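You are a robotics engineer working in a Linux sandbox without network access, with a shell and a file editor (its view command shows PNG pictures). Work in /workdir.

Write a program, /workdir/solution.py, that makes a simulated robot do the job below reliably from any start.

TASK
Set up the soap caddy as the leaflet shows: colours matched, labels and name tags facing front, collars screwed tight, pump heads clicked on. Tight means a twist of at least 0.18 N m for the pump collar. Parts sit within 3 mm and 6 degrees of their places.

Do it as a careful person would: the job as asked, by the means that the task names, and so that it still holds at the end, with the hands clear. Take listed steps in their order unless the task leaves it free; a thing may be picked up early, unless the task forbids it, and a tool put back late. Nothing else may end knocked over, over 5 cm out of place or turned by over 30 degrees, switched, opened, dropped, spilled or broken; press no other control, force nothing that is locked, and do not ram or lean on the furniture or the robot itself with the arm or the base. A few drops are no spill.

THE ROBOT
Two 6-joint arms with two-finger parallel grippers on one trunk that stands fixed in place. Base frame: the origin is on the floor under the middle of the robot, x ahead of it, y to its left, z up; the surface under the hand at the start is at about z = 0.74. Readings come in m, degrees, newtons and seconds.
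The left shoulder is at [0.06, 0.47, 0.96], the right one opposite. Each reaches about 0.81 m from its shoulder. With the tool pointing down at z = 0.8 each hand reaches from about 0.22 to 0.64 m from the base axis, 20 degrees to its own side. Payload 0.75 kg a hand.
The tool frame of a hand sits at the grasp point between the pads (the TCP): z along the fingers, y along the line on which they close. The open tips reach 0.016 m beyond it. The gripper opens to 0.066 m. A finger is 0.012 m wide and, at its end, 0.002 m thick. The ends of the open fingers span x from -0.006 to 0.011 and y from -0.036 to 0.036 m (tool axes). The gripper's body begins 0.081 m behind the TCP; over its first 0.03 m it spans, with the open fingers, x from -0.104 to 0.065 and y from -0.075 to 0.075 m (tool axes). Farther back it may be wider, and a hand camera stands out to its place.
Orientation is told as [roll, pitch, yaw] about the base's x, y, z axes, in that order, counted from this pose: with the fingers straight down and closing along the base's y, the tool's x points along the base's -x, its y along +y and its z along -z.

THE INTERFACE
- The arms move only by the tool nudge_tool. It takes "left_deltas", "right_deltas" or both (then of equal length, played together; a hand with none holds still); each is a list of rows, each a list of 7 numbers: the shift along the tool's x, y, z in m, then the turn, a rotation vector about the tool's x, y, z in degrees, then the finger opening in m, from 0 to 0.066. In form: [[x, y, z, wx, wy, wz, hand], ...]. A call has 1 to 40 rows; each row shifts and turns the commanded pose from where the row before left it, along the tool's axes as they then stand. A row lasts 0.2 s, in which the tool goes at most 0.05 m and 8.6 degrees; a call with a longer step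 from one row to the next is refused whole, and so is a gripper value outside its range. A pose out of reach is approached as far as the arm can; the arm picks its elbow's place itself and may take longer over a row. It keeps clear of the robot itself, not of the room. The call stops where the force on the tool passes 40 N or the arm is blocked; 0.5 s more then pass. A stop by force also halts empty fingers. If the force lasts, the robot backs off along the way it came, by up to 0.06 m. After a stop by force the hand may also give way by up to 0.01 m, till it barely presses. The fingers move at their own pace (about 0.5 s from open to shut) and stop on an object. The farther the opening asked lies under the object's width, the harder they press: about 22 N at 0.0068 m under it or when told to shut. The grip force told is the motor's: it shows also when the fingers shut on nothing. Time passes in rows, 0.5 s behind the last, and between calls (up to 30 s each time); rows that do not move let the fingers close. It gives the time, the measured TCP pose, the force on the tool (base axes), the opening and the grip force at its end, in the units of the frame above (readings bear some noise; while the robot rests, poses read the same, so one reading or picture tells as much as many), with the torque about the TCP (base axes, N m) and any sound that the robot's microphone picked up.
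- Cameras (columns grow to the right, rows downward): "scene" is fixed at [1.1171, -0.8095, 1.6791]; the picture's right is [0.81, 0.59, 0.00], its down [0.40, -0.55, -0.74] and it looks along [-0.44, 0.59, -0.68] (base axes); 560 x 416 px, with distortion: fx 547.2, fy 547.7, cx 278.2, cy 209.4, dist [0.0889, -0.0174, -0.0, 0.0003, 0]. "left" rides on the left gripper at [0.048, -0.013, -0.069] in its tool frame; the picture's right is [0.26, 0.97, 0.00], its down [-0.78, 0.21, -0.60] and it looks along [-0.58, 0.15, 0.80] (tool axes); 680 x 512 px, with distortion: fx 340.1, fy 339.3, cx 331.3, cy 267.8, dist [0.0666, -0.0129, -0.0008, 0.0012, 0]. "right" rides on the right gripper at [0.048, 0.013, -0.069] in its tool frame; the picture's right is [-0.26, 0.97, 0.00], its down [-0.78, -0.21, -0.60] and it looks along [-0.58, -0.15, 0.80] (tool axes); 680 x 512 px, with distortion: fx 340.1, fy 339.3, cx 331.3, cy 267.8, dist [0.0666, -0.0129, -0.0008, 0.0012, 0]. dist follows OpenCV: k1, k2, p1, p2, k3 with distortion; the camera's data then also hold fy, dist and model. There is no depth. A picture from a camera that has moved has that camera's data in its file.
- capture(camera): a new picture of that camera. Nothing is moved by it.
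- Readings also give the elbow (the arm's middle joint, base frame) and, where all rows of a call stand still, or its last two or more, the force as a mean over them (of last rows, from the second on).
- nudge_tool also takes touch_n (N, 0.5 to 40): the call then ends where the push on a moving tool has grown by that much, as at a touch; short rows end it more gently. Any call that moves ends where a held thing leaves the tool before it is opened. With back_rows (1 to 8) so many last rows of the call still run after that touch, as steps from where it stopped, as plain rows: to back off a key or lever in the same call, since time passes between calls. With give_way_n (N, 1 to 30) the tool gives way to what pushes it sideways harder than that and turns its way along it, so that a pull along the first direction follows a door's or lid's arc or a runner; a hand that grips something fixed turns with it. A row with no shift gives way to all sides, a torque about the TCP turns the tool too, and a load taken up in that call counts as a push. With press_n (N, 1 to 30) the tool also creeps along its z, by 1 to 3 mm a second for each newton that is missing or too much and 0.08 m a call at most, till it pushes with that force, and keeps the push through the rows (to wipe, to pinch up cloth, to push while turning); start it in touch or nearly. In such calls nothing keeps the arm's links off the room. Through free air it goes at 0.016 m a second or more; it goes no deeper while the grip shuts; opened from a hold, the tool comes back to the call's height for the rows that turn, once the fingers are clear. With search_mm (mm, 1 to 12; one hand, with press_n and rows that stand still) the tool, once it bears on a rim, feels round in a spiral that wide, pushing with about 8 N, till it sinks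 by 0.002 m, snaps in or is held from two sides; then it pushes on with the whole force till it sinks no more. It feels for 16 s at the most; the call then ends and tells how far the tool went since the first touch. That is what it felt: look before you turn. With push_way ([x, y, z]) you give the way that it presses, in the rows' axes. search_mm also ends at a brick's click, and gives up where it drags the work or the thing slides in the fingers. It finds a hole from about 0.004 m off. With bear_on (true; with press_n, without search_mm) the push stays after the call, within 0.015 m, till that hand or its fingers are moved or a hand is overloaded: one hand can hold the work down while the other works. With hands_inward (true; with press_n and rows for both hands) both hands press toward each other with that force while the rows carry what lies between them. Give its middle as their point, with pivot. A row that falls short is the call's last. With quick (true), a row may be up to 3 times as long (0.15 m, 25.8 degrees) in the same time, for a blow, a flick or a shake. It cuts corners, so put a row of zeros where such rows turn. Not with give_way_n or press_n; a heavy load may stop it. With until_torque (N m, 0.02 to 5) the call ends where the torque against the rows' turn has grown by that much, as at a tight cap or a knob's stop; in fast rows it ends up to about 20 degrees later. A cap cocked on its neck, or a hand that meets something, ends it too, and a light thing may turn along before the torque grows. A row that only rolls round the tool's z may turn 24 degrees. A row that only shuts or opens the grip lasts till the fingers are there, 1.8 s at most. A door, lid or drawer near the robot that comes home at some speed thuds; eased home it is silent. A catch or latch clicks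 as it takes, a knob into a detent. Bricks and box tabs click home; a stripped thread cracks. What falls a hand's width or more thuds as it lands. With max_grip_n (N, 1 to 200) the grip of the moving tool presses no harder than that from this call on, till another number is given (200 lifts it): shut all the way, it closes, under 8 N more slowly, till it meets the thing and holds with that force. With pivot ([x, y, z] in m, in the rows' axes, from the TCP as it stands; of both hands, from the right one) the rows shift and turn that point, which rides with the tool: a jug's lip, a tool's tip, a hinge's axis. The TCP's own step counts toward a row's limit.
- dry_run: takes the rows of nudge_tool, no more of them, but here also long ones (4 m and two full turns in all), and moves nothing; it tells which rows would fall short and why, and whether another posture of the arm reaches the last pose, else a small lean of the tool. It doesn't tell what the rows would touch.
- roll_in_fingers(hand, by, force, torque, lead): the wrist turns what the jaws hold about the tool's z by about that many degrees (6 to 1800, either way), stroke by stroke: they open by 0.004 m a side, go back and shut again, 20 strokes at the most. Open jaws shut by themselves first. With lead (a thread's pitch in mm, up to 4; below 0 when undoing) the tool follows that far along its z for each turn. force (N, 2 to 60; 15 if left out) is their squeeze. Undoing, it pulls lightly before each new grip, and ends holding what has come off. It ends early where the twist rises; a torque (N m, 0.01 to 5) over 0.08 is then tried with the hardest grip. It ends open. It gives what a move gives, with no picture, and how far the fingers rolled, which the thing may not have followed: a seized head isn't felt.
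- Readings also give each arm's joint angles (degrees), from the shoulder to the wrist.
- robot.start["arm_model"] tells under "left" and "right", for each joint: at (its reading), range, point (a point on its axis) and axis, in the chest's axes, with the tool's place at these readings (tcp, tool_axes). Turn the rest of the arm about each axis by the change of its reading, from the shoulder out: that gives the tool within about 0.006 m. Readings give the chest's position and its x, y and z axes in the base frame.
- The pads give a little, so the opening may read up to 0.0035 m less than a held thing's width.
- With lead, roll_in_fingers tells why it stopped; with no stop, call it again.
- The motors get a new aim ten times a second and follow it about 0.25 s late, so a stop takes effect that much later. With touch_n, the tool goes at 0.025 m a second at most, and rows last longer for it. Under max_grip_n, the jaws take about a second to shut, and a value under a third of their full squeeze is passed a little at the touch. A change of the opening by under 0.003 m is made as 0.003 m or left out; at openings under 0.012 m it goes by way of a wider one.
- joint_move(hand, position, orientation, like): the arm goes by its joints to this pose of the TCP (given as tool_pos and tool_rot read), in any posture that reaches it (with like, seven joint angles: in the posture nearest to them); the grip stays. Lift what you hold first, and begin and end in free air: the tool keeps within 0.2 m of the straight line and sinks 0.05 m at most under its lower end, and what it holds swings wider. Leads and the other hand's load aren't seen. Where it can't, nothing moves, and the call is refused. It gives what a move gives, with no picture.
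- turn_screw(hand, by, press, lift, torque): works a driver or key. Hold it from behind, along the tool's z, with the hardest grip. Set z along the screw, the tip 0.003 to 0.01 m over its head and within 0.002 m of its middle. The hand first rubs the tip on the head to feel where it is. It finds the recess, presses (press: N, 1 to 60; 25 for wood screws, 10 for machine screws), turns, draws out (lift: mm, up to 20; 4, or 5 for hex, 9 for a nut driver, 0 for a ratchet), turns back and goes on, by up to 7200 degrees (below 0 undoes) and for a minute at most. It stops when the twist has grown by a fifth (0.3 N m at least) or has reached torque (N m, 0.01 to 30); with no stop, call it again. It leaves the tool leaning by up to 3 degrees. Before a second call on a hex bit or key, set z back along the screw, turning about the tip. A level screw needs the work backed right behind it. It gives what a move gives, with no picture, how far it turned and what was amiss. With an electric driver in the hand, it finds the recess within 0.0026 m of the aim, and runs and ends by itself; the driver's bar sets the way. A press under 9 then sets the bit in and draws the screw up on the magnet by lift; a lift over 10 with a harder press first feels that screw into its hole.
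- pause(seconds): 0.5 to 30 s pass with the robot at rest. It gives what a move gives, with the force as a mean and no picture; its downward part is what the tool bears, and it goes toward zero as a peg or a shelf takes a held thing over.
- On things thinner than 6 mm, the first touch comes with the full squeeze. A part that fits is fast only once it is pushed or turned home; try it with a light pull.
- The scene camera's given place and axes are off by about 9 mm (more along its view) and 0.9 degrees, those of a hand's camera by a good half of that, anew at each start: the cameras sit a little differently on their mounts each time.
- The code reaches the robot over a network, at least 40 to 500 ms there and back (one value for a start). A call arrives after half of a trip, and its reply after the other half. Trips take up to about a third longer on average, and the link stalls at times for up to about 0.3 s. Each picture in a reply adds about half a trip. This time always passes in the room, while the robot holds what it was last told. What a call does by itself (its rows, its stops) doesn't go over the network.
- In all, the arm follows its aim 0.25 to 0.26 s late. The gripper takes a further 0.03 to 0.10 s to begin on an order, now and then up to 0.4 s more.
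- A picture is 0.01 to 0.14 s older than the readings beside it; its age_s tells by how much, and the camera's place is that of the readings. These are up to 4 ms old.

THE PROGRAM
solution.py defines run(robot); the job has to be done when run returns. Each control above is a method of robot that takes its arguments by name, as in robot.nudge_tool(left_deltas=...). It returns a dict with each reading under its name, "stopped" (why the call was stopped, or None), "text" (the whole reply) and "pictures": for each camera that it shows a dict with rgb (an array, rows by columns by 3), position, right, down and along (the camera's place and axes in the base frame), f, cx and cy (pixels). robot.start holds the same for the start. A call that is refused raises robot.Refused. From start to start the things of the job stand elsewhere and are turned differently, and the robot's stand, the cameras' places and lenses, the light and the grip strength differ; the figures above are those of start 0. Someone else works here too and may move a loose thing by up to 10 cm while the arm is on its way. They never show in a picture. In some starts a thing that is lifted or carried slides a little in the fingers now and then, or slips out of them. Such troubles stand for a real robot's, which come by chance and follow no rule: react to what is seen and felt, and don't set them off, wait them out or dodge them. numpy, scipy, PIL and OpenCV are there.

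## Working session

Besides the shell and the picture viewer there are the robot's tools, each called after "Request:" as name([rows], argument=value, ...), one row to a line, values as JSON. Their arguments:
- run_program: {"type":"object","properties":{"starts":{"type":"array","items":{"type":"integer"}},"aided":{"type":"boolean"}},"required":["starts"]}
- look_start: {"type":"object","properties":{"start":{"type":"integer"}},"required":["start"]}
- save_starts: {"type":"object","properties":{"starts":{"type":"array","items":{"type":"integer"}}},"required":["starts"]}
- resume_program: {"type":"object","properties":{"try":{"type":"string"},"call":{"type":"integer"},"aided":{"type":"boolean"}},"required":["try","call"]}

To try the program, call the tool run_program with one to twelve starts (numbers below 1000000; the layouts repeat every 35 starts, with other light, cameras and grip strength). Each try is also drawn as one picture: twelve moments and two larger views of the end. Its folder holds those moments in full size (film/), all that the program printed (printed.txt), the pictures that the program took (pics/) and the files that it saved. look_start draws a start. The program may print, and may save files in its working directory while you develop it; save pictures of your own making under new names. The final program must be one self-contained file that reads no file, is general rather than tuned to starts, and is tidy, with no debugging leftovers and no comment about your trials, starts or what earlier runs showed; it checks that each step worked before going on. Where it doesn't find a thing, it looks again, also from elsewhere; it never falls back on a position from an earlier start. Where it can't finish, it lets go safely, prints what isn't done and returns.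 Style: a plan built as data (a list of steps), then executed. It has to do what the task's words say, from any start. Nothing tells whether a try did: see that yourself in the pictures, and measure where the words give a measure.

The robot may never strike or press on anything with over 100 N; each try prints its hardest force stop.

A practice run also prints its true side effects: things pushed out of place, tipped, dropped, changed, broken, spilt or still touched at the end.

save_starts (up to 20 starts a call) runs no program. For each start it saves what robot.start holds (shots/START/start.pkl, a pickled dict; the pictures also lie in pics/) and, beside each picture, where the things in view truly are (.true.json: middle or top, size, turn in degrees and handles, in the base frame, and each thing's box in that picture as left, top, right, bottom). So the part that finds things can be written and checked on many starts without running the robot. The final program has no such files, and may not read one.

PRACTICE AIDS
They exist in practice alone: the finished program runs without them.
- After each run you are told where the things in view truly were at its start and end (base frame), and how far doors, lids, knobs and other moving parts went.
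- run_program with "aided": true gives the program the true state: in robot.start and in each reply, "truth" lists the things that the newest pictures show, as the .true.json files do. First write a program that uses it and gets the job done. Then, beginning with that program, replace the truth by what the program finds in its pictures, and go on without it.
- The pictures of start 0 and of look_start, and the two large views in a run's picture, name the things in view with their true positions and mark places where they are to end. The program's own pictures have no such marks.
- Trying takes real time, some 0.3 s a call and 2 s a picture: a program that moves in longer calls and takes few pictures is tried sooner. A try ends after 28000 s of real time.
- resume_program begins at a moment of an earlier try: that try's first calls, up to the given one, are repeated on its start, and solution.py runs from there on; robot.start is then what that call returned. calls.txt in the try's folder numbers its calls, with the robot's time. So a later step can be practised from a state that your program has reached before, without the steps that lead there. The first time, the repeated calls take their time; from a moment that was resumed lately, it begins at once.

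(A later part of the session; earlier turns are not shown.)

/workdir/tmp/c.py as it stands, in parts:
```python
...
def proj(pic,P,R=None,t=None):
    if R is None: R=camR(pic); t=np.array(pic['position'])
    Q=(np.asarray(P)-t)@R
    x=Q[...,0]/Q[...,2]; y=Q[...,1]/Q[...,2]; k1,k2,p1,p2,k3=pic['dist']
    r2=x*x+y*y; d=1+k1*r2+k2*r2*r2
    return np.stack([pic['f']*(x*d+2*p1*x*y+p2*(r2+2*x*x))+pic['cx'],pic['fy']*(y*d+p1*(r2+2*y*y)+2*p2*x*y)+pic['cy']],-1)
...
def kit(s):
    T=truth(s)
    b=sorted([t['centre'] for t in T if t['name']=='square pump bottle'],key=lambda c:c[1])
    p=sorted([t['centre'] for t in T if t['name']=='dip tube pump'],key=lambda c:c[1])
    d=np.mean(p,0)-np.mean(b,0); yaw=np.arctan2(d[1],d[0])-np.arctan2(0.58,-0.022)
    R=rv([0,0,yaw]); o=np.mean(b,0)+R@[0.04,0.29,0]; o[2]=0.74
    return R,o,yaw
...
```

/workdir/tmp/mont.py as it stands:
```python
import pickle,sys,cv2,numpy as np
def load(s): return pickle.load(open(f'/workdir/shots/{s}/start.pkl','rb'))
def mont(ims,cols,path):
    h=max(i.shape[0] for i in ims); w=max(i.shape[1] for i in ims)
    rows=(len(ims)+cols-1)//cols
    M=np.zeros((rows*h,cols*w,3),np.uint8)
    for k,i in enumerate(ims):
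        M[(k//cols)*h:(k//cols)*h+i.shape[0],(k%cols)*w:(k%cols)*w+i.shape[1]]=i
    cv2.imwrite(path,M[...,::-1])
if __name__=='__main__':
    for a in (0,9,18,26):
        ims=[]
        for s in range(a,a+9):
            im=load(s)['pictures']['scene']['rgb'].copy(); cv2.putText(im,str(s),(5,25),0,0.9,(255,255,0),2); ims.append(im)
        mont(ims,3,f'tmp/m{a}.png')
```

View /workdir/tmp/a.png

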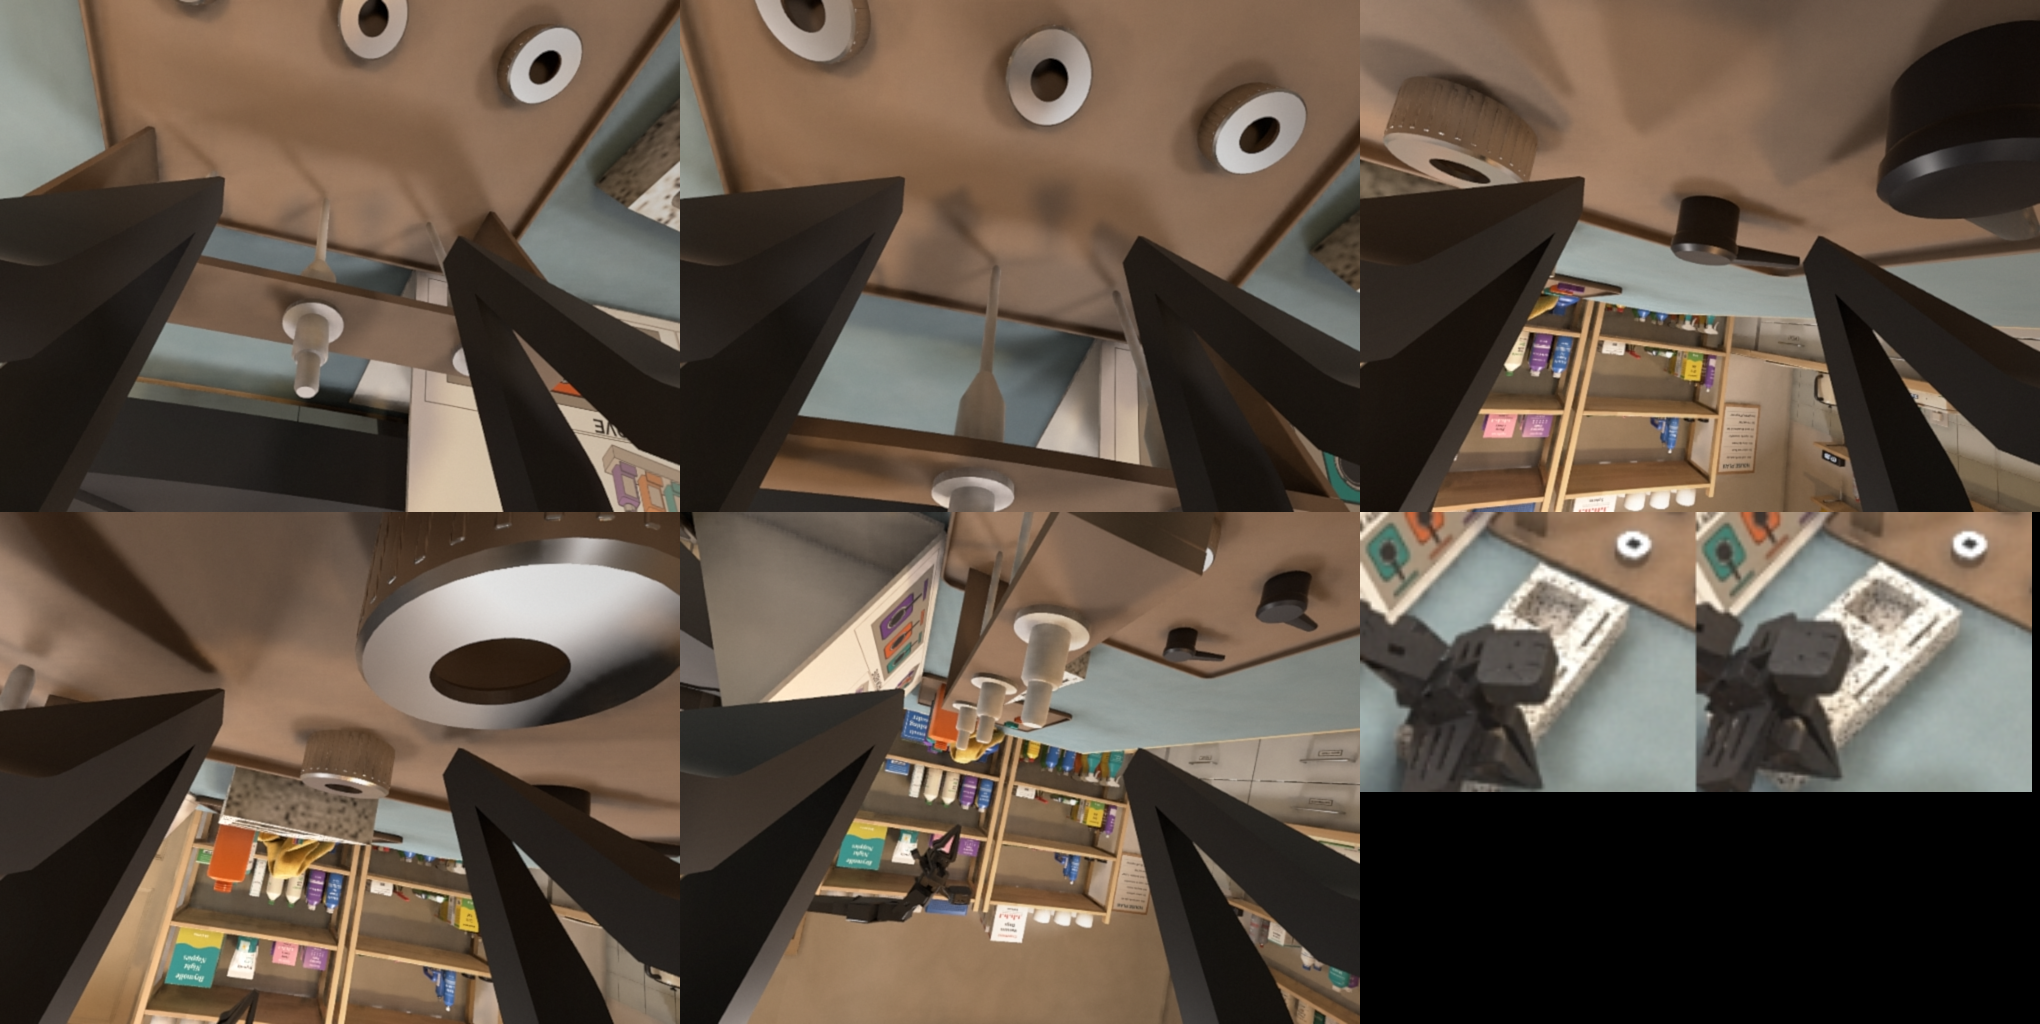

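```bash
cd /workdir; cat > dev/vis.py <<'E'
import cv2
import numpy as np
from scipy.spatial.transform import Rotation

# ------------------------------------------------------------------ poses

def spin(vector):
    return cv2.Rodrigues(np.asarray(vector, float))[0]


def spin_of(matrix):
    return Rotation.from_matrix(matrix).as_rotvec()


def about(axis, degrees):
    return spin(np.eye(3)["xyz".index(axis)] * np.radians(degrees))


def pose(place=(0, 0, 0), axes=np.eye(3)):
    result = np.eye(4)
    result[:3, :3], result[:3, 3] = axes, place
    return result


def upright(x, y, z, yaw=0.0):
    return pose((x, y, z), about("z", yaw))


def inverse(frame):
    return pose(-frame[:3, :3].T @ frame[:3, 3], frame[:3, :3].T)


def carry(frame, points):
    return np.asarray(points) @ frame[:3, :3].T + frame[:3, 3]


def yaw_of(frame):
    return np.degrees(np.arctan2(frame[1, 0], frame[0, 0]))


def unit(vectors):
    vectors = np.asarray(vectors, float)
    return vectors / np.maximum(np.linalg.norm(vectors, axis=-1, keepdims=True), 1e-12)


# ------------------------------------------------------------------ shapes

def rounded(half_x, half_y, radius, z, x=0.0, y=0.0):
    """A rounded rectangle of 32 points, anticlockwise; a circle if all three sizes agree."""
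    quarter = np.repeat(np.arange(4), 8)
    is_circle = radius >= max(half_x, half_y)
    angle = np.pi / 2 * (quarter + np.tile((np.arange(8) + 0.5) / 8 if is_circle else np.arange(8) / 7, 4))
    return np.c_[x + np.array([1, -1, -1, 1])[quarter] * (half_x - radius) + radius * np.cos(angle),
                 y + np.array([1, 1, -1, -1])[quarter] * (half_y - radius) + radius * np.sin(angle),
                 np.full(32, z)]


def circle(radius, z):
    return rounded(radius, radius, radius, z)


def prism(corners, low, high):
    return [np.c_[corners, np.full(len(corners), z)] for z in (low, high)]


def box(x0, x1, y0, y1, z0, z1):
    return prism([(x1, y1), (x0, y1), (x0, y0), (x1, y0)], z0, z1)


def turned(*profile):
    return [circle(radius, z) for radius, z in profile]


class Shape:
    """Convex solids, each a stack of rings, and flat marks such as the rims of holes."""

    def __init__(self, solids, marks=(), creases=True):
        edges, planes, self.first_plane = [], [], []
        for rings in solids:
            rings = np.array(rings, float)
            after = np.roll(rings, -1, axis=1)
            sides = unit(np.cross(after[:-1] - rings[1:], after[1:] - rings[:-1]))
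            low, high = (unit(np.cross(r - r.mean(0), np.roll(r, -1, 0) - r.mean(0)).sum(0))
                         for r in (rings[0], rings[-1]))
            faces = np.concatenate([np.broadcast_to(-low, (1,) + rings[0].shape), sides,
                                    np.broadcast_to(high, (1,) + rings[0].shape)])
            edges.append(np.stack([rings, after, faces[:-1], faces[1:]], -2).reshape(-1, 4, 3))
            edges.append(np.stack([rings[:-1], rings[1:], sides, np.roll(sides, 1, 1)], -2).reshape(-1, 4, 3))
            normals = np.vstack([-low, sides.reshape(-1, 3), high])
            self.first_plane.append(sum(map(len, planes)))
            planes.append(np.c_[normals, (normals @ rings.reshape(-1, 3).T).max(1)])
        solid_edges = sum(map(len, edges))
        for ring in marks:
            after = np.roll(ring, -1, axis=0)
            facing = np.broadcast_to(unit(np.cross(ring - ring.mean(0), after - ring.mean(0)).sum(0)), ring.shape)
            edges.append(np.stack([ring, after, facing, facing], -2))
        self.start, self.end, self.face_a, self.face_b = np.concatenate(edges).transpose(1, 0, 2)
        self.is_mark = np.arange(len(self.start)) >= solid_edges
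        self.is_crease = creases & ((self.face_a * self.face_b).sum(1) < 0.75)
        self.planes = np.vstack(planes)
        self.middle = (self.start.min(0) + self.start.max(0)) / 2
        self.radius = np.linalg.norm(self.start - self.middle, axis=1).max()

    def hides(self, points, eye, grow=-0.0003):
        """Which points lie in or behind the shape, seen from the eye (all in its own frame)."""
        way = points - eye
        nearest = np.clip(way @ (self.middle - eye) / (way * way).sum(1), 0, 1)
        close = np.linalg.norm(eye + nearest[:, None] * way - self.middle, axis=1) < self.radius + 0.003
        hidden = np.zeros(len(points), bool)
        if close.any():
            gap = self.planes[:, 3] + grow - self.planes[:, :3] @ eye
            rate = way[close] @ self.planes[:, :3].T
            rate[np.abs(rate) < 1e-12] = 1e-12
            when = gap / rate
            enter = np.maximum.reduceat(np.where(rate < 0, when, 0), self.first_plane, axis=1)
            leave = np.minimum.reduceat(np.where(rate > 0, when, 1), self.first_plane, axis=1)
            hidden[close] = (enter < leave).any(1)
        return hidden

    def depth(self, points):
        """About how far points lie outside the shape; negative inside."""
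        beyond = points @ self.planes[:, :3].T - self.planes[:, 3]
        return np.maximum.reduceat(beyond, self.first_plane, axis=1).min(1)


# ------------------------------------------------------------------ pictures

class View:
    """A picture and its camera, prepared for measuring edges."""

    def __init__(self, picture):
        self.rgb = np.ascontiguousarray(picture["rgb"])
        self.size = np.array(self.rgb.shape[1::-1])
        self.focal = np.array([picture["f"], picture.get("fy", picture["f"])])
        self.centre = np.array([picture["cx"], picture["cy"]])
        self.dist = np.array(picture.get("dist", np.zeros(5)), float)
        u, _, v = np.linalg.svd(np.array([picture["right"], picture["down"], picture["along"]]).T)
        self.camera = pose(picture["position"], u @ v)
        log = np.log(cv2.GaussianBlur(self.rgb.astype(np.float32), (0, 0), 0.7) + 30)
        red, green, blue = log.transpose(2, 0, 1)
        self.tones = np.dstack([log.mean(2), red - green, blue - green])

    def project(self, points):
        """Pixels of points given in the camera's frame."""
        flat = np.clip(points[..., :2] / np.maximum(points[..., 2:], 1e-4), -1.4, 1.4)
        x, y = flat[..., 0], flat[..., 1]
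        k1, k2, p1, p2, k3 = self.dist
        r2 = x * x + y * y
        gain = 1 + r2 * (k1 + r2 * (k2 + r2 * k3))
        return self.centre + self.focal * np.stack([x * gain + 2 * p1 * x * y + p2 * (r2 + 2 * x * x),
                                                    y * gain + p1 * (r2 + 2 * y * y) + 2 * p2 * x * y], -1)

    def rays(self, pixels):
        """Directions of pixels in the camera's frame."""
        matrix = np.array([[self.focal[0], 0, self.centre[0]], [0, self.focal[1], self.centre[1]], [0, 0, 1]])
        flat = cv2.undistortPoints(np.array(pixels, float).reshape(-1, 1, 2), matrix, self.dist).reshape(-1, 2)
        return np.c_[flat, np.ones(len(flat))]

    def shows(self, pixels, border=3):
        return ((pixels > border) & (pixels < self.size - 1 - border)).all(-1)

    def tones_at(self, pixels):
        flat = pixels.reshape(-1, pixels.shape[-2], 2).astype(np.float32)
        return cv2.remap(self.tones, flat[..., 0], flat[..., 1], cv2.INTER_LINEAR,
                         borderMode=cv2.BORDER_REPLICATE).reshape(pixels.shape[:-1] + (3,))


class Outline:
    """Points on the edges of a shape that a view shows, with each edge's normal in the picture."""

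    def __init__(self, view, shape, frame, others=(), spacing=4.0):
        """frame: the shape in the camera's frame; others: (shape, frame, margin) of what may hide it."""
        eye = inverse(frame)[:3, 3]
        sight = eye - shape.start
        front_a, front_b = (shape.face_a * sight).sum(1) > 0, (shape.face_b * sight).sum(1) > 0
        edge = np.flatnonzero((front_a != front_b) | (front_a & (shape.is_crease | shape.is_mark)))
        a, b = carry(frame, shape.start[edge]), carry(frame, shape.end[edge])
        length = np.linalg.norm(view.project(b) - view.project(a), axis=1)
        marks = np.floor(np.cumsum(np.r_[0.5, length / spacing])).astype(int)
        count = np.diff(marks)
        pick = np.repeat(np.arange(len(edge)), count)
        along = (np.arange(len(pick)) - marks[pick] + 0.5) / np.maximum(count[pick], 1)
        edge = edge[pick]
        points = shape.start[edge] + along[:, None] * (shape.end - shape.start)[edge]
        seen = carry(frame, points)
        keep = (seen[:, 2] > 0.015) & view.shows(view.project(seen))
        keep[keep] = ~shape.hides(points[keep], eye)
        for other, other_frame, margin in others:
            back = inverse(other_frame)
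            keep[keep] = ~other.hides(carry(back, seen[keep]), back[:3, 3], margin)
        self.edge, self.along, self.points, seen = edge[keep], along[keep], points[keep], seen[keep]
        self.is_mark = shape.is_mark[self.edge]
        self.is_rim = (front_a != front_b)[self.edge]
        heading = unit(shape.end - shape.start)[self.edge]
        outward = np.where(self.is_mark[:, None], np.cross(heading, shape.face_a[self.edge]),
                           (shape.face_a + shape.face_b)[self.edge])
        self.pixels = view.project(seen)
        tangent = unit(view.project(seen + 1e-4 * heading @ frame[:3, :3].T) - self.pixels)
        self.normals = tangent[:, ::-1] * [1, -1]
        side = ((view.project(seen + 1e-4 * outward @ frame[:3, :3].T) - self.pixels) * self.normals).sum(1)
        self.normals *= np.where(side < 0, -1, 1)[:, None]

    def profiles(self, view, reach):
        """Edge strength across each point, in steps of a pixel from -reach to reach."""
        steps = np.arange(-reach - 1, reach + 2)
        lines = self.pixels[:, None] + steps[:, None] * self.normals[:, None]
        tangent = (self.normals[:, ::-1] * [1, -1])[:, None]
        tones = np.mean([view.tones_at(lines + k * tangent) for k in (-2, -1, 0, 1, 2)], axis=0)
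        slope = (tones[:, 2:] - tones[:, :-2]) / 2
        strength = np.linalg.norm(slope, axis=2)
        strength[self.is_mark] = np.maximum(slope[self.is_mark, :, 0], 0)
        return strength


def peaks(strength, floor=0.012):
    """Local maxima of profiles: their offsets from the middle and their weights (zero elsewhere)."""
    left, mid, right = strength[:, :-2], strength[:, 1:-1], strength[:, 2:]
    found = (mid > left) & (mid >= right) & (mid > floor)
    shift = 0.5 * (left - right) / np.where(found, left - 2 * mid + right, -1)
    offsets = np.arange(mid.shape[1]) - (mid.shape[1] - 1) / 2 + np.where(found, shift, 0)
    return offsets, np.where(found, mid * mid / (mid * mid + 0.05 ** 2), 0)
E
cat > tmp/geo.py <<'E'
import sys; sys.path.insert(0,'/workdir/dev')
from vis import *
from c import load,kit,truth,mont,pickle
from scipy.optimize import least_squares
np.set_printoptions(precision=4,suppress=True,linewidth=200)
G=dict(cx=0.03,cy=0.0,cl=0.113,cw=0.046,ch=0.034,pp=0.072,px=-0.009,pw=0.026,pr=0.008,sx=0.034,sl=0.023,sw=0.0025,
 bh=0.096,bs=0.105,br=0.008,nr=0.0125,ni=0.0095,sr=0.014,
 tx=0.055,tl=0.15,tw=0.135,tr=0.012,th=0.006,ty=0.29,
 rx=-0.062,rw=0.018,rl=0.11,rz=0.12,rt=0.006,
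 fz=0.1135,f0=0.112,s1=0.0055,z1=0.132,s2=0.0035,pb=0.007,pz=0.085,pc=0.073,pt=0.002,
 kr=0.015,kt=0.0138,kh=0.006,hr=0.0115,hc=0.013,hz=0.015,nl=0.04,nw0=0.004,nw1=0.0025,
 cb=0.011,ci=0.008,c0=-0.018,c1=-0.014,c2=0.001,c3=0.006,ct=0.004,
 lx0=-0.11,lz0=0.0,lx1=-0.237,lz1=0.27,lw=0.21)
def shapes(g):
    g=type('g',(),g)
    S={}
    S['caddy']=Shape([box(-g.cw,g.cw,-g.cl,g.cl,0,g.ch)],[rounded(g.pw,g.pw,g.pr,g.ch,g.px,k*g.pp) for k in(-1,0,1)]+[box(g.sx-g.sw,g.sx+g.sw,k*g.pp-g.sl,k*g.pp+g.sl,0,g.ch)[1] for k in(-1,0,1)])
    S['bottle']=Shape([[rounded(.025,.025,g.br,0),rounded(.025,.025,g.br,g.bh),circle(g.sr,g.bs)],turned((g.nr,g.bs-.002),(g.nr,.119))],[circle(g.ni,.119)],creases=False)
    S['tag']=Shape([box(-.002,.002,-.022,.022,0,.036)])
    S['tray']=Shape([[rounded(g.tl,g.tw,g.tr,0),rounded(g.tl,g.tw,g.tr,g.th)]],creases=False)
    S['rack']=Shape([box(-g.rw,g.rw,-g.rl,g.rl,g.rz-g.rt,g.rz)])
    S['pump']=Shape([turned((.012,g.f0),(.012,g.fz)),turned((g.s1,g.fz),(g.s1,g.z1)),turned((g.s2,g.z1),(g.s2,.143)),turned((g.pt,g.pc),(g.pb,g.pz),(g.pb,g.f0)),turned((g.pt,0),(g.pt,g.pc))],creases=False)
    S['collar']=Shape([turned((g.kr,0),(g.kr,.0148),(g.kt,.016))],[circle(g.kh,.016)])
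    S['head']=Shape([turned((g.hr,0),(g.hr,g.hz)),turned((g.hc,g.hz),(g.hc,.0195),(g.hc-.0015,.021)),prism([(g.nl,g.nw1),(.008,g.nw0),(.008,-g.nw0),(g.nl,-g.nw1)],.0145,.0195)],creases=False)
    jaw=np.array([(g.c2,g.cb),(g.c0,g.cb),(g.c1,g.ci),(g.c2,g.ci)])
    S['clip']=Shape([prism(jaw,0,.012),prism(jaw[::-1]*[1,-1],0,.012),prism([(g.c3,g.ct),(g.c2,g.cb),(g.c2-.001,g.cb),(g.c2-.001,-g.cb),(g.c2,-g.cb),(g.c3,-g.ct)],0,.012),box(g.c3-.001,.018,-g.ct,g.ct,0,.012)])
    S['leaflet']=Shape([[np.array([(x,g.lw,z),(x-.002,g.lw,z),(x-.002,-g.lw,z),(x,-g.lw,z)]) for x,z in((g.lx0,g.lz0),(g.lx1,g.lz1))]],creases=False)
    things=[('caddy',upright(g.cx,g.cy,0)),('tray',upright(g.tx,-g.ty,0)),('tray',upright(g.tx,g.ty,0)),('rack',upright(g.rx,.29,0)),('leaflet',upright(0,0,0))]
    for k,yw in zip((-1,0,1),(4,8,-6)):
        things+=[('bottle',upright(-.04,-.29+k*.085,.004,yw)),('tag',upright(.055,-.29+k*.085,.004)),('clip',upright(.137,-.29+k*.085,.004)),('pump',upright(-.062,.29+k*.072,.008))]
        if k!=0: things+=[('collar',upright(.035,.29+k*.085,.004))]
    things+=[('head',upright(.115,.205,.004,15))]
    return S,things
def fingermask(view):
    m=(cv2.GaussianBlur(view.rgb,(0,0),1.5).max(2)<85).astype(np.uint8)
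    m=cv2.morphologyEx(m,cv2.MORPH_OPEN,np.ones((9,9),np.uint8))
    n,lab=cv2.connectedComponents(m); keep=set(lab[-1,:])|set(lab[250:,0])|set(lab[200:,-1]); keep.discard(0)
    return cv2.dilate(np.isin(lab,list(keep)).astype(np.uint8),np.ones((13,13),np.uint8))>0
def outlines(view,cam,S,things):
    inv=inverse(cam); F=[inv@T for _,T in things]; out=[]
    for i,(n,T) in enumerate(things):
        o=Outline(view,S[n],F[i],[(S[m],F[j],0.0005) for j,(m,_) in enumerate(things) if j!=i and m not in('tray',)])
        if hasattr(view,'mask') and len(o.pixels):
            k=~view.mask[o.pixels[:,1].astype(int),o.pixels[:,0].astype(int)]
            for a in ('edge','along','points','is_mark','is_rim','pixels','normals'): setattr(o,a,getattr(o,a)[k])
        out.append(o)
    return out
def nudge(cam,x):
    return pose(cam[:3,3]+x[3:],spin(x[:3])@cam[:3,:3])
def jac(view,cam,P,N):
    u=view.project(carry(inverse(cam),P)); J=[]
    for k in range(6):
        J.append(((view.project(carry(inverse(nudge(cam,np.eye(6)[k]*1e-5)),P))-u)*N).sum(1)/1e-5)
    return np.array(J).T
def fitcam(view,cam,S,things,sched=(16,10,6,4,2.5,1.5,1),use=None,coarse=True):
    prior=np.diag(1/np.array([.08,.08,.08,.02,.02,.02])**2); tot=np.zeros(6)
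    if coarse:
        O=outlines(view,cam,S,things); px=np.vstack([o.pixels for o in O]); N=np.vstack([o.normals for o in O])
        if len(px)<30: return cam,0,0
        sm=cv2.GaussianBlur(view.tones,(0,0),2); gx=cv2.Sobel(sm,cv2.CV_32F,1,0)/8; gy=cv2.Sobel(sm,cv2.CV_32F,0,1)/8
        if hasattr(view,'mask'): gx[view.mask]=0; gy[view.mask]=0
        best=(-1,)
        sel=np.random.permutation(len(px))[:400]; px=px[sel]; N=N[sel]; rays=view.rays(px)
        lim=8 if hasattr(view,'mask') else 2
        for c in np.linspace(-lim,lim,9)*.6:
          for a in np.linspace(-lim,lim,21):
            Rs=[spin(np.radians([a,b,c])) for b in np.linspace(-lim,lim,21)]
            u=np.array([view.project(rays@R) for R in Rs]); ok=view.shows(u); ui=np.clip(u.round().astype(int),0,view.size-1)
            s=np.linalg.norm(gx[ui[...,1],ui[...,0]]*N[:,:1]+gy[ui[...,1],ui[...,0]]*N[:,1:],axis=-1)
            sc=(np.minimum(s,.04)*ok).mean(1); k=sc.argmax()
            if sc[k]>best[0]: best=(sc[k],Rs[k])
        cam=cam@pose((0,0,0),best[1])
    for sg in sched:
        O=outlines(view,cam,S,things)
        ok=[i for i,o in enumerate(O) if len(o.pixels) and (use is None or things[i][0] in use)]
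        if not ok: return cam,0,0
        P=np.vstack([carry(things[i][1],O[i].points) for i in ok]); N=np.vstack([O[i].normals for i in ok])
        off,w=peaks(np.vstack([O[i].profiles(view,int(2.5*sg+2)) for i in ok]))
        J=jac(view,cam,P,N); x=np.zeros(6)
        for it in range(6):
            r=off-(J@x)[:,None]; ww=w*np.exp(-.5*(r/sg)**2); ww/=ww.sum(1,keepdims=True)+.15
            W=ww.sum(1); H=J.T@(J*W[:,None])/sg**2/4+prior
            x+=np.linalg.solve(H,J.T@(ww*r).sum(1)/sg**2/4-prior@(x+tot))
        cam=nudge(cam,x); tot+=x
    return cam,W.mean(),len(W)
def overlay(view,cam,S,things,k=2):
    im=cv2.resize(view.rgb,None,fx=k,fy=k,interpolation=cv2.INTER_CUBIC)
    for o in outlines(view,cam,S,things):
        for p in o.pixels: cv2.circle(im,tuple(((p+.5)*k*8-4).astype(int)),8,(255,0,0),-1,cv2.LINE_AA,3)
    return im
def kitpose(s):
    Rk,o,_=kit(s); return pose(o,Rk)
def handviews(run,s,skip=()):
    out=[]
    for n,side,r,rep in pickle.load(open(f'/workdir/runs/{run}/log.pkl','rb')):
        if side=='scene' or n in skip: continue
        v=View(r['pictures'][side]); v.mask=fingermask(v); v.name=n; v.side=side; v.rep=rep; v.K=kitpose(s); v.read=inverse(v.K)@v.camera; v.cam=v.read; v.s=s; out.append(v)
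    return out
if __name__=='__main__':
    S,things=shapes(G)
    V=handviews('004_start0',0)+handviews('005_start7',7,('pre_push','shut','pre_push2','pushed'))
    for s in (0,1,3,4,7,11,13,14,15,17,21,28,29):
        v=View(load(s)['pictures']['scene']); v.name=f's{s}'; v.side='scene'; v.K=kitpose(s); v.read=inverse(v.K)@v.camera; V.append(v)
    for v in V:
        v.cam,q,n=fitcam(v,v.read,S,things,sched=(6,4,3,2,1.5))
        print(v.name,round(q,2),n,np.degrees(spin_of(v.cam[:3,:3]@v.read[:3,:3].T)).round(1),((v.cam-v.read)[:3,3]*1000).round(1))
        v.q=q
    pickle.dump(V,open('tmp/V.pkl','wb'))
    d={v.name:v for v in V}
    mont([overlay(d[n],d[n].cam,S,things,1) for n in ('bottles','rt_top2','cad4','pumps','pump_front2','s13')],3,'tmp/a.png')
E
time python3 tmp/geo.py
```

```text
a 0.76 761 [ 3.2  0.9 -0.5] [-3.2  2.7  7.4]
bottles 0.78 1083 [ 3.9 -0.2 -2. ] [2.1 1.2 4.7]
tags 0.79 648 [ 3.8 -1.  -1.7] [-0.3  0.6  4.6]
clips_hi 0.79 617 [ 3.9 -2.6 -0.7] [-4.1 -1.   3. ]
clips 0.79 365 [ 3.1 -0.6 -2.1] [2.6 2.1 5.2]
clips_lo 0.78 389 [ 3.3 -0.2 -2.1] [3.7 1.3 5.9]
caddy_hi 0.77 886 [ 2.9  2.5 -0.6] [ 4.3 -1.5 -0.1]
caddy 0.74 848 [ 3.4  2.2 -1.6] [ 6.3  0.9 11.2]
caddy_lo 0.67 530 [ 4.2  0.9 -1.8] [ 4.5 -0.6  8.5]
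caddy_90 0.72 1167 [ 3.4  1.5 -1.8] [-4.4 -0.9  8. ]
leaf1 0.69 711 [ 3.   1.2 -0.9] [-2.5 -6.3  7.6]
leaf2 0.71 901 [ 3.9  2.5 -2.6] [-2.8 -9.6 -0.1]
leaf3 0.72 737 [ 4.1  2.7 -2.2] [ -3.2 -10.7   0.3]
leaf4 0.75 575 [ 4.1  4.  -2. ] [ 1.3 -9.   0.7]
l0 0.77 1065 [-3.9 -2.6  1.3] [-8.5 -2.8  2. ]
pumps 0.69 1091 [-3.9 -2.6  2.1] [-6.9 -3.6  1.1]
l1 0.8 530 [-3.2 -4.3  1.7] [-14.3  -4.2  -0.7]
heads 0.72 351 [-5.  -2.1  1.6] [-9.7  4.5  0.7]
collars 0.79 191 [-3.3 -2.6  3. ] [-1.8 -5.5 -0.9]
lcaddy 0.77 752 [-5.5 -3.5  1. ] [-5.9 -0.4 11.8]
rt_top 0.72 1208 [ 1.6 -4.  -2.2] [-4.5 -7.2 12.4]
rt_top2 0.69 851 [-0.5 -5.8 -2.3] [-10.4  -1.2  12.6]
clip_top 0.51 322 [-1.5 -4.  -4.4] [1.7 3.7 6. ]
clip_top2 0.53 304 [-1.8 -4.3 -4. ] [0.3 3.5 7.3]
cad1 0.66 1047 [ 2.  -2.7 -1.9] [-1.3 -3.9 12. ]
cad2 0.64 1043 [ 1.8 -2.4 -1.9] [-0.3 -3.1 11.6]
cad3 0.61 1031 [ 3.2 -5.5 -2. ] [-13.8  -9.1   4.5]
cad4 0.58 1010 [ 2.9 -5.1 -2.1] [-11.4  -7.4   4.4]
cad5 0.6 1032 [ 0.9 -1.8 -1.9] [ 3.   1.8 10.6]
leaf1 0.59 1049 [ 0.9 -1.8 -1.9] [ 3.1  1.3 10.5]
leaf2 0.62 1080 [ 1.4 -2.1 -2. ] [ 1.8 -0.9 11. ]
leaf3 0.62 1073 [ 1.5 -2.1 -2. ] [ 1.9 -1.2 10.8]
bot_front 0.63 1110 [ 0.7 -2.  -2. ] [3.5 0.7 8.9]
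bot_front2 0.63 1126 [ 1.1 -1.7 -2.2] [ 4.7 -1.7  7.4]
tag_front 0.63 1142 [ 0.8 -2.1 -2.1] [ 3.8 -0.7  8.3]
pump_front 0.68 961 [ 0.7 -2.  -0.7] [-3.5  3.6  1.4]
pump_front2 0.64 734 [ 1.2 -1.1 -1.7] [ 0.6  0.  -2. ]
pump_front3 0.64 638 [ 1.3 -0.3 -2.1] [ 2.6 -1.1 -3.1]
lt_top 0.65 1138 [ 0.5 -0.9 -0.8] [ 2.   3.1 -0.9]
head_top 0.65 1150 [ 0.6 -1.  -1. ] [ 1.6  2.3 -1.2]
head_side 0.68 471 [ 2.2 -0.9 -2.4] [-2.1 -4.3 -3.7]
collar_side 0.69 535 [ 1.9 -1.6 -1.5] [-4.5 -0.6 -3.3]
pump_side 0.67 908 [ 2.2 -0.4 -1.5] [-5.5 -4.2 -1.8]
s0 0.82 935 [-0.4  0.8  0.7] [26.3 -2.6 18.9]
s1 0.8 1135 [-1.4 -0.3  0.6] [ 7.7 16.9 -9.7]
s3 0.81 912 [ 0.5  0.7 -0.4] [ 4.1 -8.9  8.2]
s4 0.79 1148 [-0.3 -0.8 -0.5] [-10.   -3.2  -1.9]
s7 0.79 1042 [ 0.3 -0.7  0.2] [-2.4 12.5  0.2]
s11 0.71 1133 [-0.5 -0.7 -0.9] [-11.8  12.2  14.6]
s13 0.76 1181 [-0.5 -0.7  0.2] [ -7.   21.7 -10.3]
s14 0.8 923 [ 0.7 -0.1 -0.7] [19.2 -3.3  5.9]
s15 0.77 1043 [0.2 0.9 0.7] [21.4  6.1 15.1]
s17 0.79 933 [ 0.6  0.5 -0.9] [ 12.8 -23.    5.8]
s21 0.81 906 [ 0.7 -1.9  0.1] [ -6.  -13.9  15.2]
s28 0.73 1124 [-1.  -1.8 -0.2] [-11.9  11.1  16.3]
s29 0.79 1030 [-1.4 -1.6 -0.9] [0.4 9.  0.9]
real	0m31.357s
user	0m30.385s
sys	0m1.075s
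```

View /workdir/tmp/a.png

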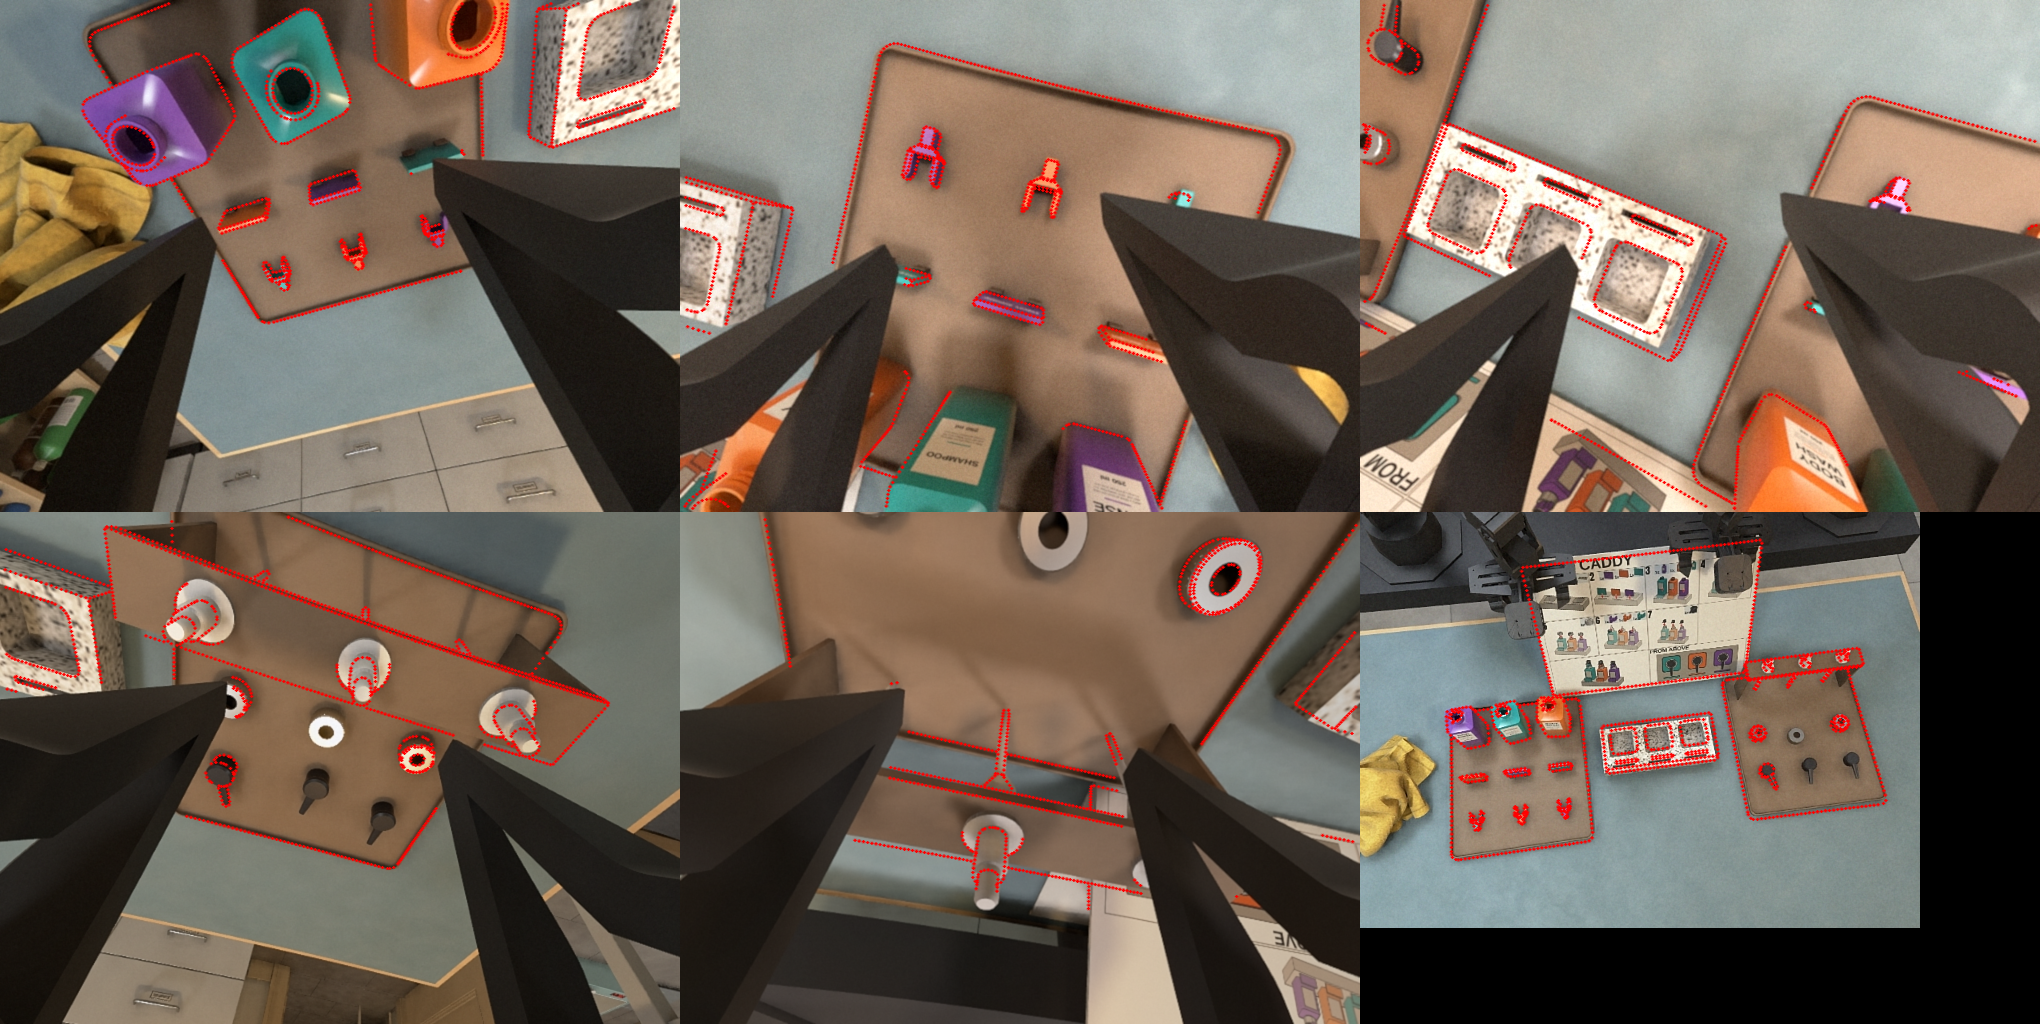

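```bash
cd /workdir; cat > tmp/geo2.py <<'E'
from geo import *
import json
def bundle(V,G,keys,sched):
    for sg in sched:
        S,things=shapes(G); pert=[shapes({**G,k:G[k]+1e-5}) for k in keys]
        data=[]
        for v in V:
            O=outlines(v,v.cam,S,things); ok=[i for i,o in enumerate(O) if len(o.pixels)]
            def pts(S,things):
                return np.vstack([carry(things[i][1],S[things[i][0]].start[O[i].edge]*(1-O[i].along[:,None])+S[things[i][0]].end[O[i].edge]*O[i].along[:,None]) for i in ok])
            P=pts(S,things); N=np.vstack([O[i].normals for i in ok]); inv=inverse(v.cam); u=v.project(carry(inv,P))
            Jg=np.array([((v.project(carry(inv,pts(*p)))-u)*N).sum(1)/1e-5 for p in pert]).T
            off,w=peaks(np.vstack([O[i].profiles(v,int(2.5*sg+2)) for i in ok]))
            data.append((jac(v,v.cam,P,N),Jg,off,w))
        n=len(keys); x=np.zeros(n+6*len(V))
        for it in range(6):
            H=np.diag(np.r_[np.full(n,1/.002**2),np.tile(1/np.array([.05]*3+[.02]*3)**2,len(V))]); b=-H@x; Ws=[]
            for j,(Jc,Jg,off,w) in enumerate(data):
                idx=np.r_[np.arange(n),n+6*j+np.arange(6)]; J=np.hstack([Jg,Jc])
                r=off-(J@x[idx])[:,None]; ww=w*np.exp(-.5*(r/sg)**2); ww/=ww.sum(1,keepdims=True)+.15
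                W=ww.sum(1); H[np.ix_(idx,idx)]+=J.T@(J*W[:,None])/sg**2; b[idx]+=J.T@(ww*r).sum(1)/sg**2; Ws.append(W.mean())
            x+=np.linalg.solve(H,b)
        for i,k in enumerate(keys): G[k]+=x[i]
        for j,v in enumerate(V): v.cam=nudge(v.cam,x[n+6*j:n+6*j+6]); v.q=Ws[j]
        print(sg,np.mean(Ws).round(3),flush=True)
    sd=np.sqrt(np.diag(np.linalg.inv(H))[:n])
    print(' '.join(f'{k}={G[k]*1000:.1f}({s*1000:.1f})' for k,s in zip(keys,sd)))
if __name__=='__main__':
    V=pickle.load(open('tmp/V.pkl','rb'))
    V=[v for v in V if not(v.s==7 and v.name in('cad2','cad3','leaf1','leaf3','bot_front','head_top')) if v.side!='scene']+[v for v in V if v.side=='scene'] if 0 else [v for v in V if v.side=='scene' or not(v.s==7 and v.name in('cad2','cad3','leaf1','leaf3','bot_front','head_top'))]
    G.update(z1=0.131,fz=0.1145,f0=0.112)
    bundle(V,G,[k for k in G if k not in('ty',)],(5,4,3,3,2,2,1.5,1.5,1,1))
    json.dump(G,open('tmp/G.json','w')); pickle.dump(V,open('tmp/V2.pkl','wb'))
    S,things=shapes(G)
    for v in V:
        if v.side!='scene': print(v.name,round(v.q,2),np.degrees(spin_of(v.cam[:3,:3]@v.read[:3,:3].T)).round(1),((v.cam-v.read)[:3,3]*1000).round(1))
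    d={v.name:v for v in V}
    mont([overlay(d[n],d[n].cam,S,things,1) for n in ('caddy','clip_top2','cad4','pump_side','pump_front2','head_side')],3,'tmp/a.png')
E
time python3 tmp/geo2.py
```

```text
5 0.873
4 0.865
3 0.847
3 0.847
2 0.811
2 0.812
1.5 0.78
1.5 0.779
1 0.722
1 0.723
cx=29.7(0.0) cy=1.5(0.0) cl=111.4(0.0) cw=44.7(0.0) ch=34.4(0.0) pp=71.5(0.0) px=-9.9(0.0) pw=25.1(0.0) pr=5.9(0.1) sx=34.7(0.0) sl=22.1(0.1) sw=2.1(0.0) bh=97.9(0.1) bs=104.3(0.6) br=8.5(0.1) nr=9.9(0.0) ni=8.8(0.0) sr=18.3(1.6) tx=50.6(0.0) tl=148.1(0.0) tw=133.0(0.0) tr=9.4(0.2) th=9.7(0.0) rx=-61.7(0.0) rw=17.0(0.0) rl=112.2(0.1) rz=119.0(0.1) rt=4.6(0.1) fz=113.7(0.1) f0=113.4(0.1) s1=6.5(0.0) z1=129.9(0.1) s2=3.9(0.0) pb=8.1(0.1) pz=84.3(0.4) pc=70.7(0.3) pt=2.5(0.0) kr=15.9(0.0) kt=15.2(0.0) kh=6.6(0.0) hr=11.9(0.1) hc=11.1(0.1) hz=18.2(0.1) nl=39.9(0.5) nw0=-4.7(0.3) nw1=4.8(0.3) cb=9.2(0.0) ci=9.3(0.0) c0=-18.0(0.1) c1=-7.5(1.6) c2=0.8(0.0) c3=0.2(0.1) ct=4.5(0.0) lx0=-99.5(0.1) lz0=6.4(0.1) lx1=-249.2(0.2) lz1=266.1(0.2) lw=210.2(0.1)
a 0.8 [ 3.8  1.3 -1.3] [2.8 0.9 7.1]
bottles 0.75 [ 4.2  0.3 -1.8] [3.9 0.  6.6]
tags 0.75 [ 4.1 -0.2 -1.7] [ 2.7 -1.6  5.9]
clips_hi 0.72 [ 5.2 -0.6 -0.6] [ 3.  -8.5  5.9]
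clips 0.69 [ 4.7 -0.6 -2.1] [ 2.7 -3.8  4.9]
clips_lo 0.68 [ 3.7  0.3 -2.3] [ 4.5 -1.3  6.1]
caddy_hi 0.79 [ 2.   3.2 -1. ] [7.  4.2 0.6]
caddy 0.77 [ 3.5  1.6 -2. ] [5.3 4.  8.2]
caddy_lo 0.75 [ 3.8  1.2 -1.5] [4.9 2.8 7.9]
caddy_90 0.74 [ 3.9  1.7 -1.6] [-2.7  1.9  3.4]
leaf1 0.82 [ 3.4  2.3 -1.4] [-1.1 -4.4  3.1]
leaf2 0.74 [ 3.9  2.1 -2.6] [-4.1 -9.4  1.4]
leaf3 0.82 [ 2.9  2.9 -2.2] [-1.6 -4.9  2.8]
leaf4 0.78 [ 3.1  4.7 -2.3] [ 2.7 -5.5  4.1]
l0 0.79 [-3.8 -1.9  1.5] [-4.7 -3.9  3.4]
pumps 0.75 [-3.8 -1.9  2.3] [-4.2 -4.3  3.5]
l1 0.82 [-3.6 -2.4  1.5] [-5.7 -2.2  2.3]
heads 0.81 [-3.4 -1.8  2.3] [-7.7 -0.5 -0.1]
collars 0.81 [-3.4 -2.6  3. ] [-4.  -4.8  0.9]
lcaddy 0.81 [-5.  -3.3  1.2] [-4.8 -3.2 11. ]
rt_top 0.7 [ 1.7 -2.6 -2.4] [ 1.6 -7.5 11.5]
rt_top2 0.62 [-0.2 -3.7 -2.1] [-2.8 -1.8  9.3]
clip_top 0.57 [ 1.9 -2.7 -2.8] [  0.5 -13.9   7.6]
clip_top2 0.54 [-2.9 -3.4 -4. ] [-2.3  7.1 10.2]
cad1 0.64 [ 2.7 -4.  -2.1] [-9.1 -8.   8.8]
cad4 0.59 [ 3.1 -4.3 -2. ] [-8.7 -9.6  6.1]
cad5 0.58 [ 3.1 -4.5 -2.2] [-9.6 -9.6  6.4]
leaf2 0.58 [ 3.  -4.6 -2.2] [-10.   -9.8   6.2]
bot_front2 0.6 [ 2.2 -4.1 -2.5] [-6.7 -7.7  8. ]
tag_front 0.63 [ 1.  -2.2 -2.3] [ 2.1 -3.3  9.2]
pump_front 0.67 [ 1.  -1.1 -1.1] [ 1.2  1.4 -1.1]
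pump_front2 0.75 [ 1.1 -1.2 -1.9] [ 0.6  0.1 -1.4]
pump_front3 0.78 [ 1.  -1.3 -1.9] [-0.2  0.2 -1.3]
lt_top 0.65 [ 1.  -1.  -1.4] [ 0.9  0.1 -1.8]
head_side 0.76 [ 2.3 -0.8 -1.3] [-4.9 -3.4 -3.8]
collar_side 0.66 [ 1.9 -1.2 -1.5] [-5.4 -1.5 -3.7]
pump_side 0.74 [ 2.  -0.4 -1.5] [-5.7 -2.3 -3.3]
real	0m25.924s
user	0m27.564s
sys	0m0.752s
```

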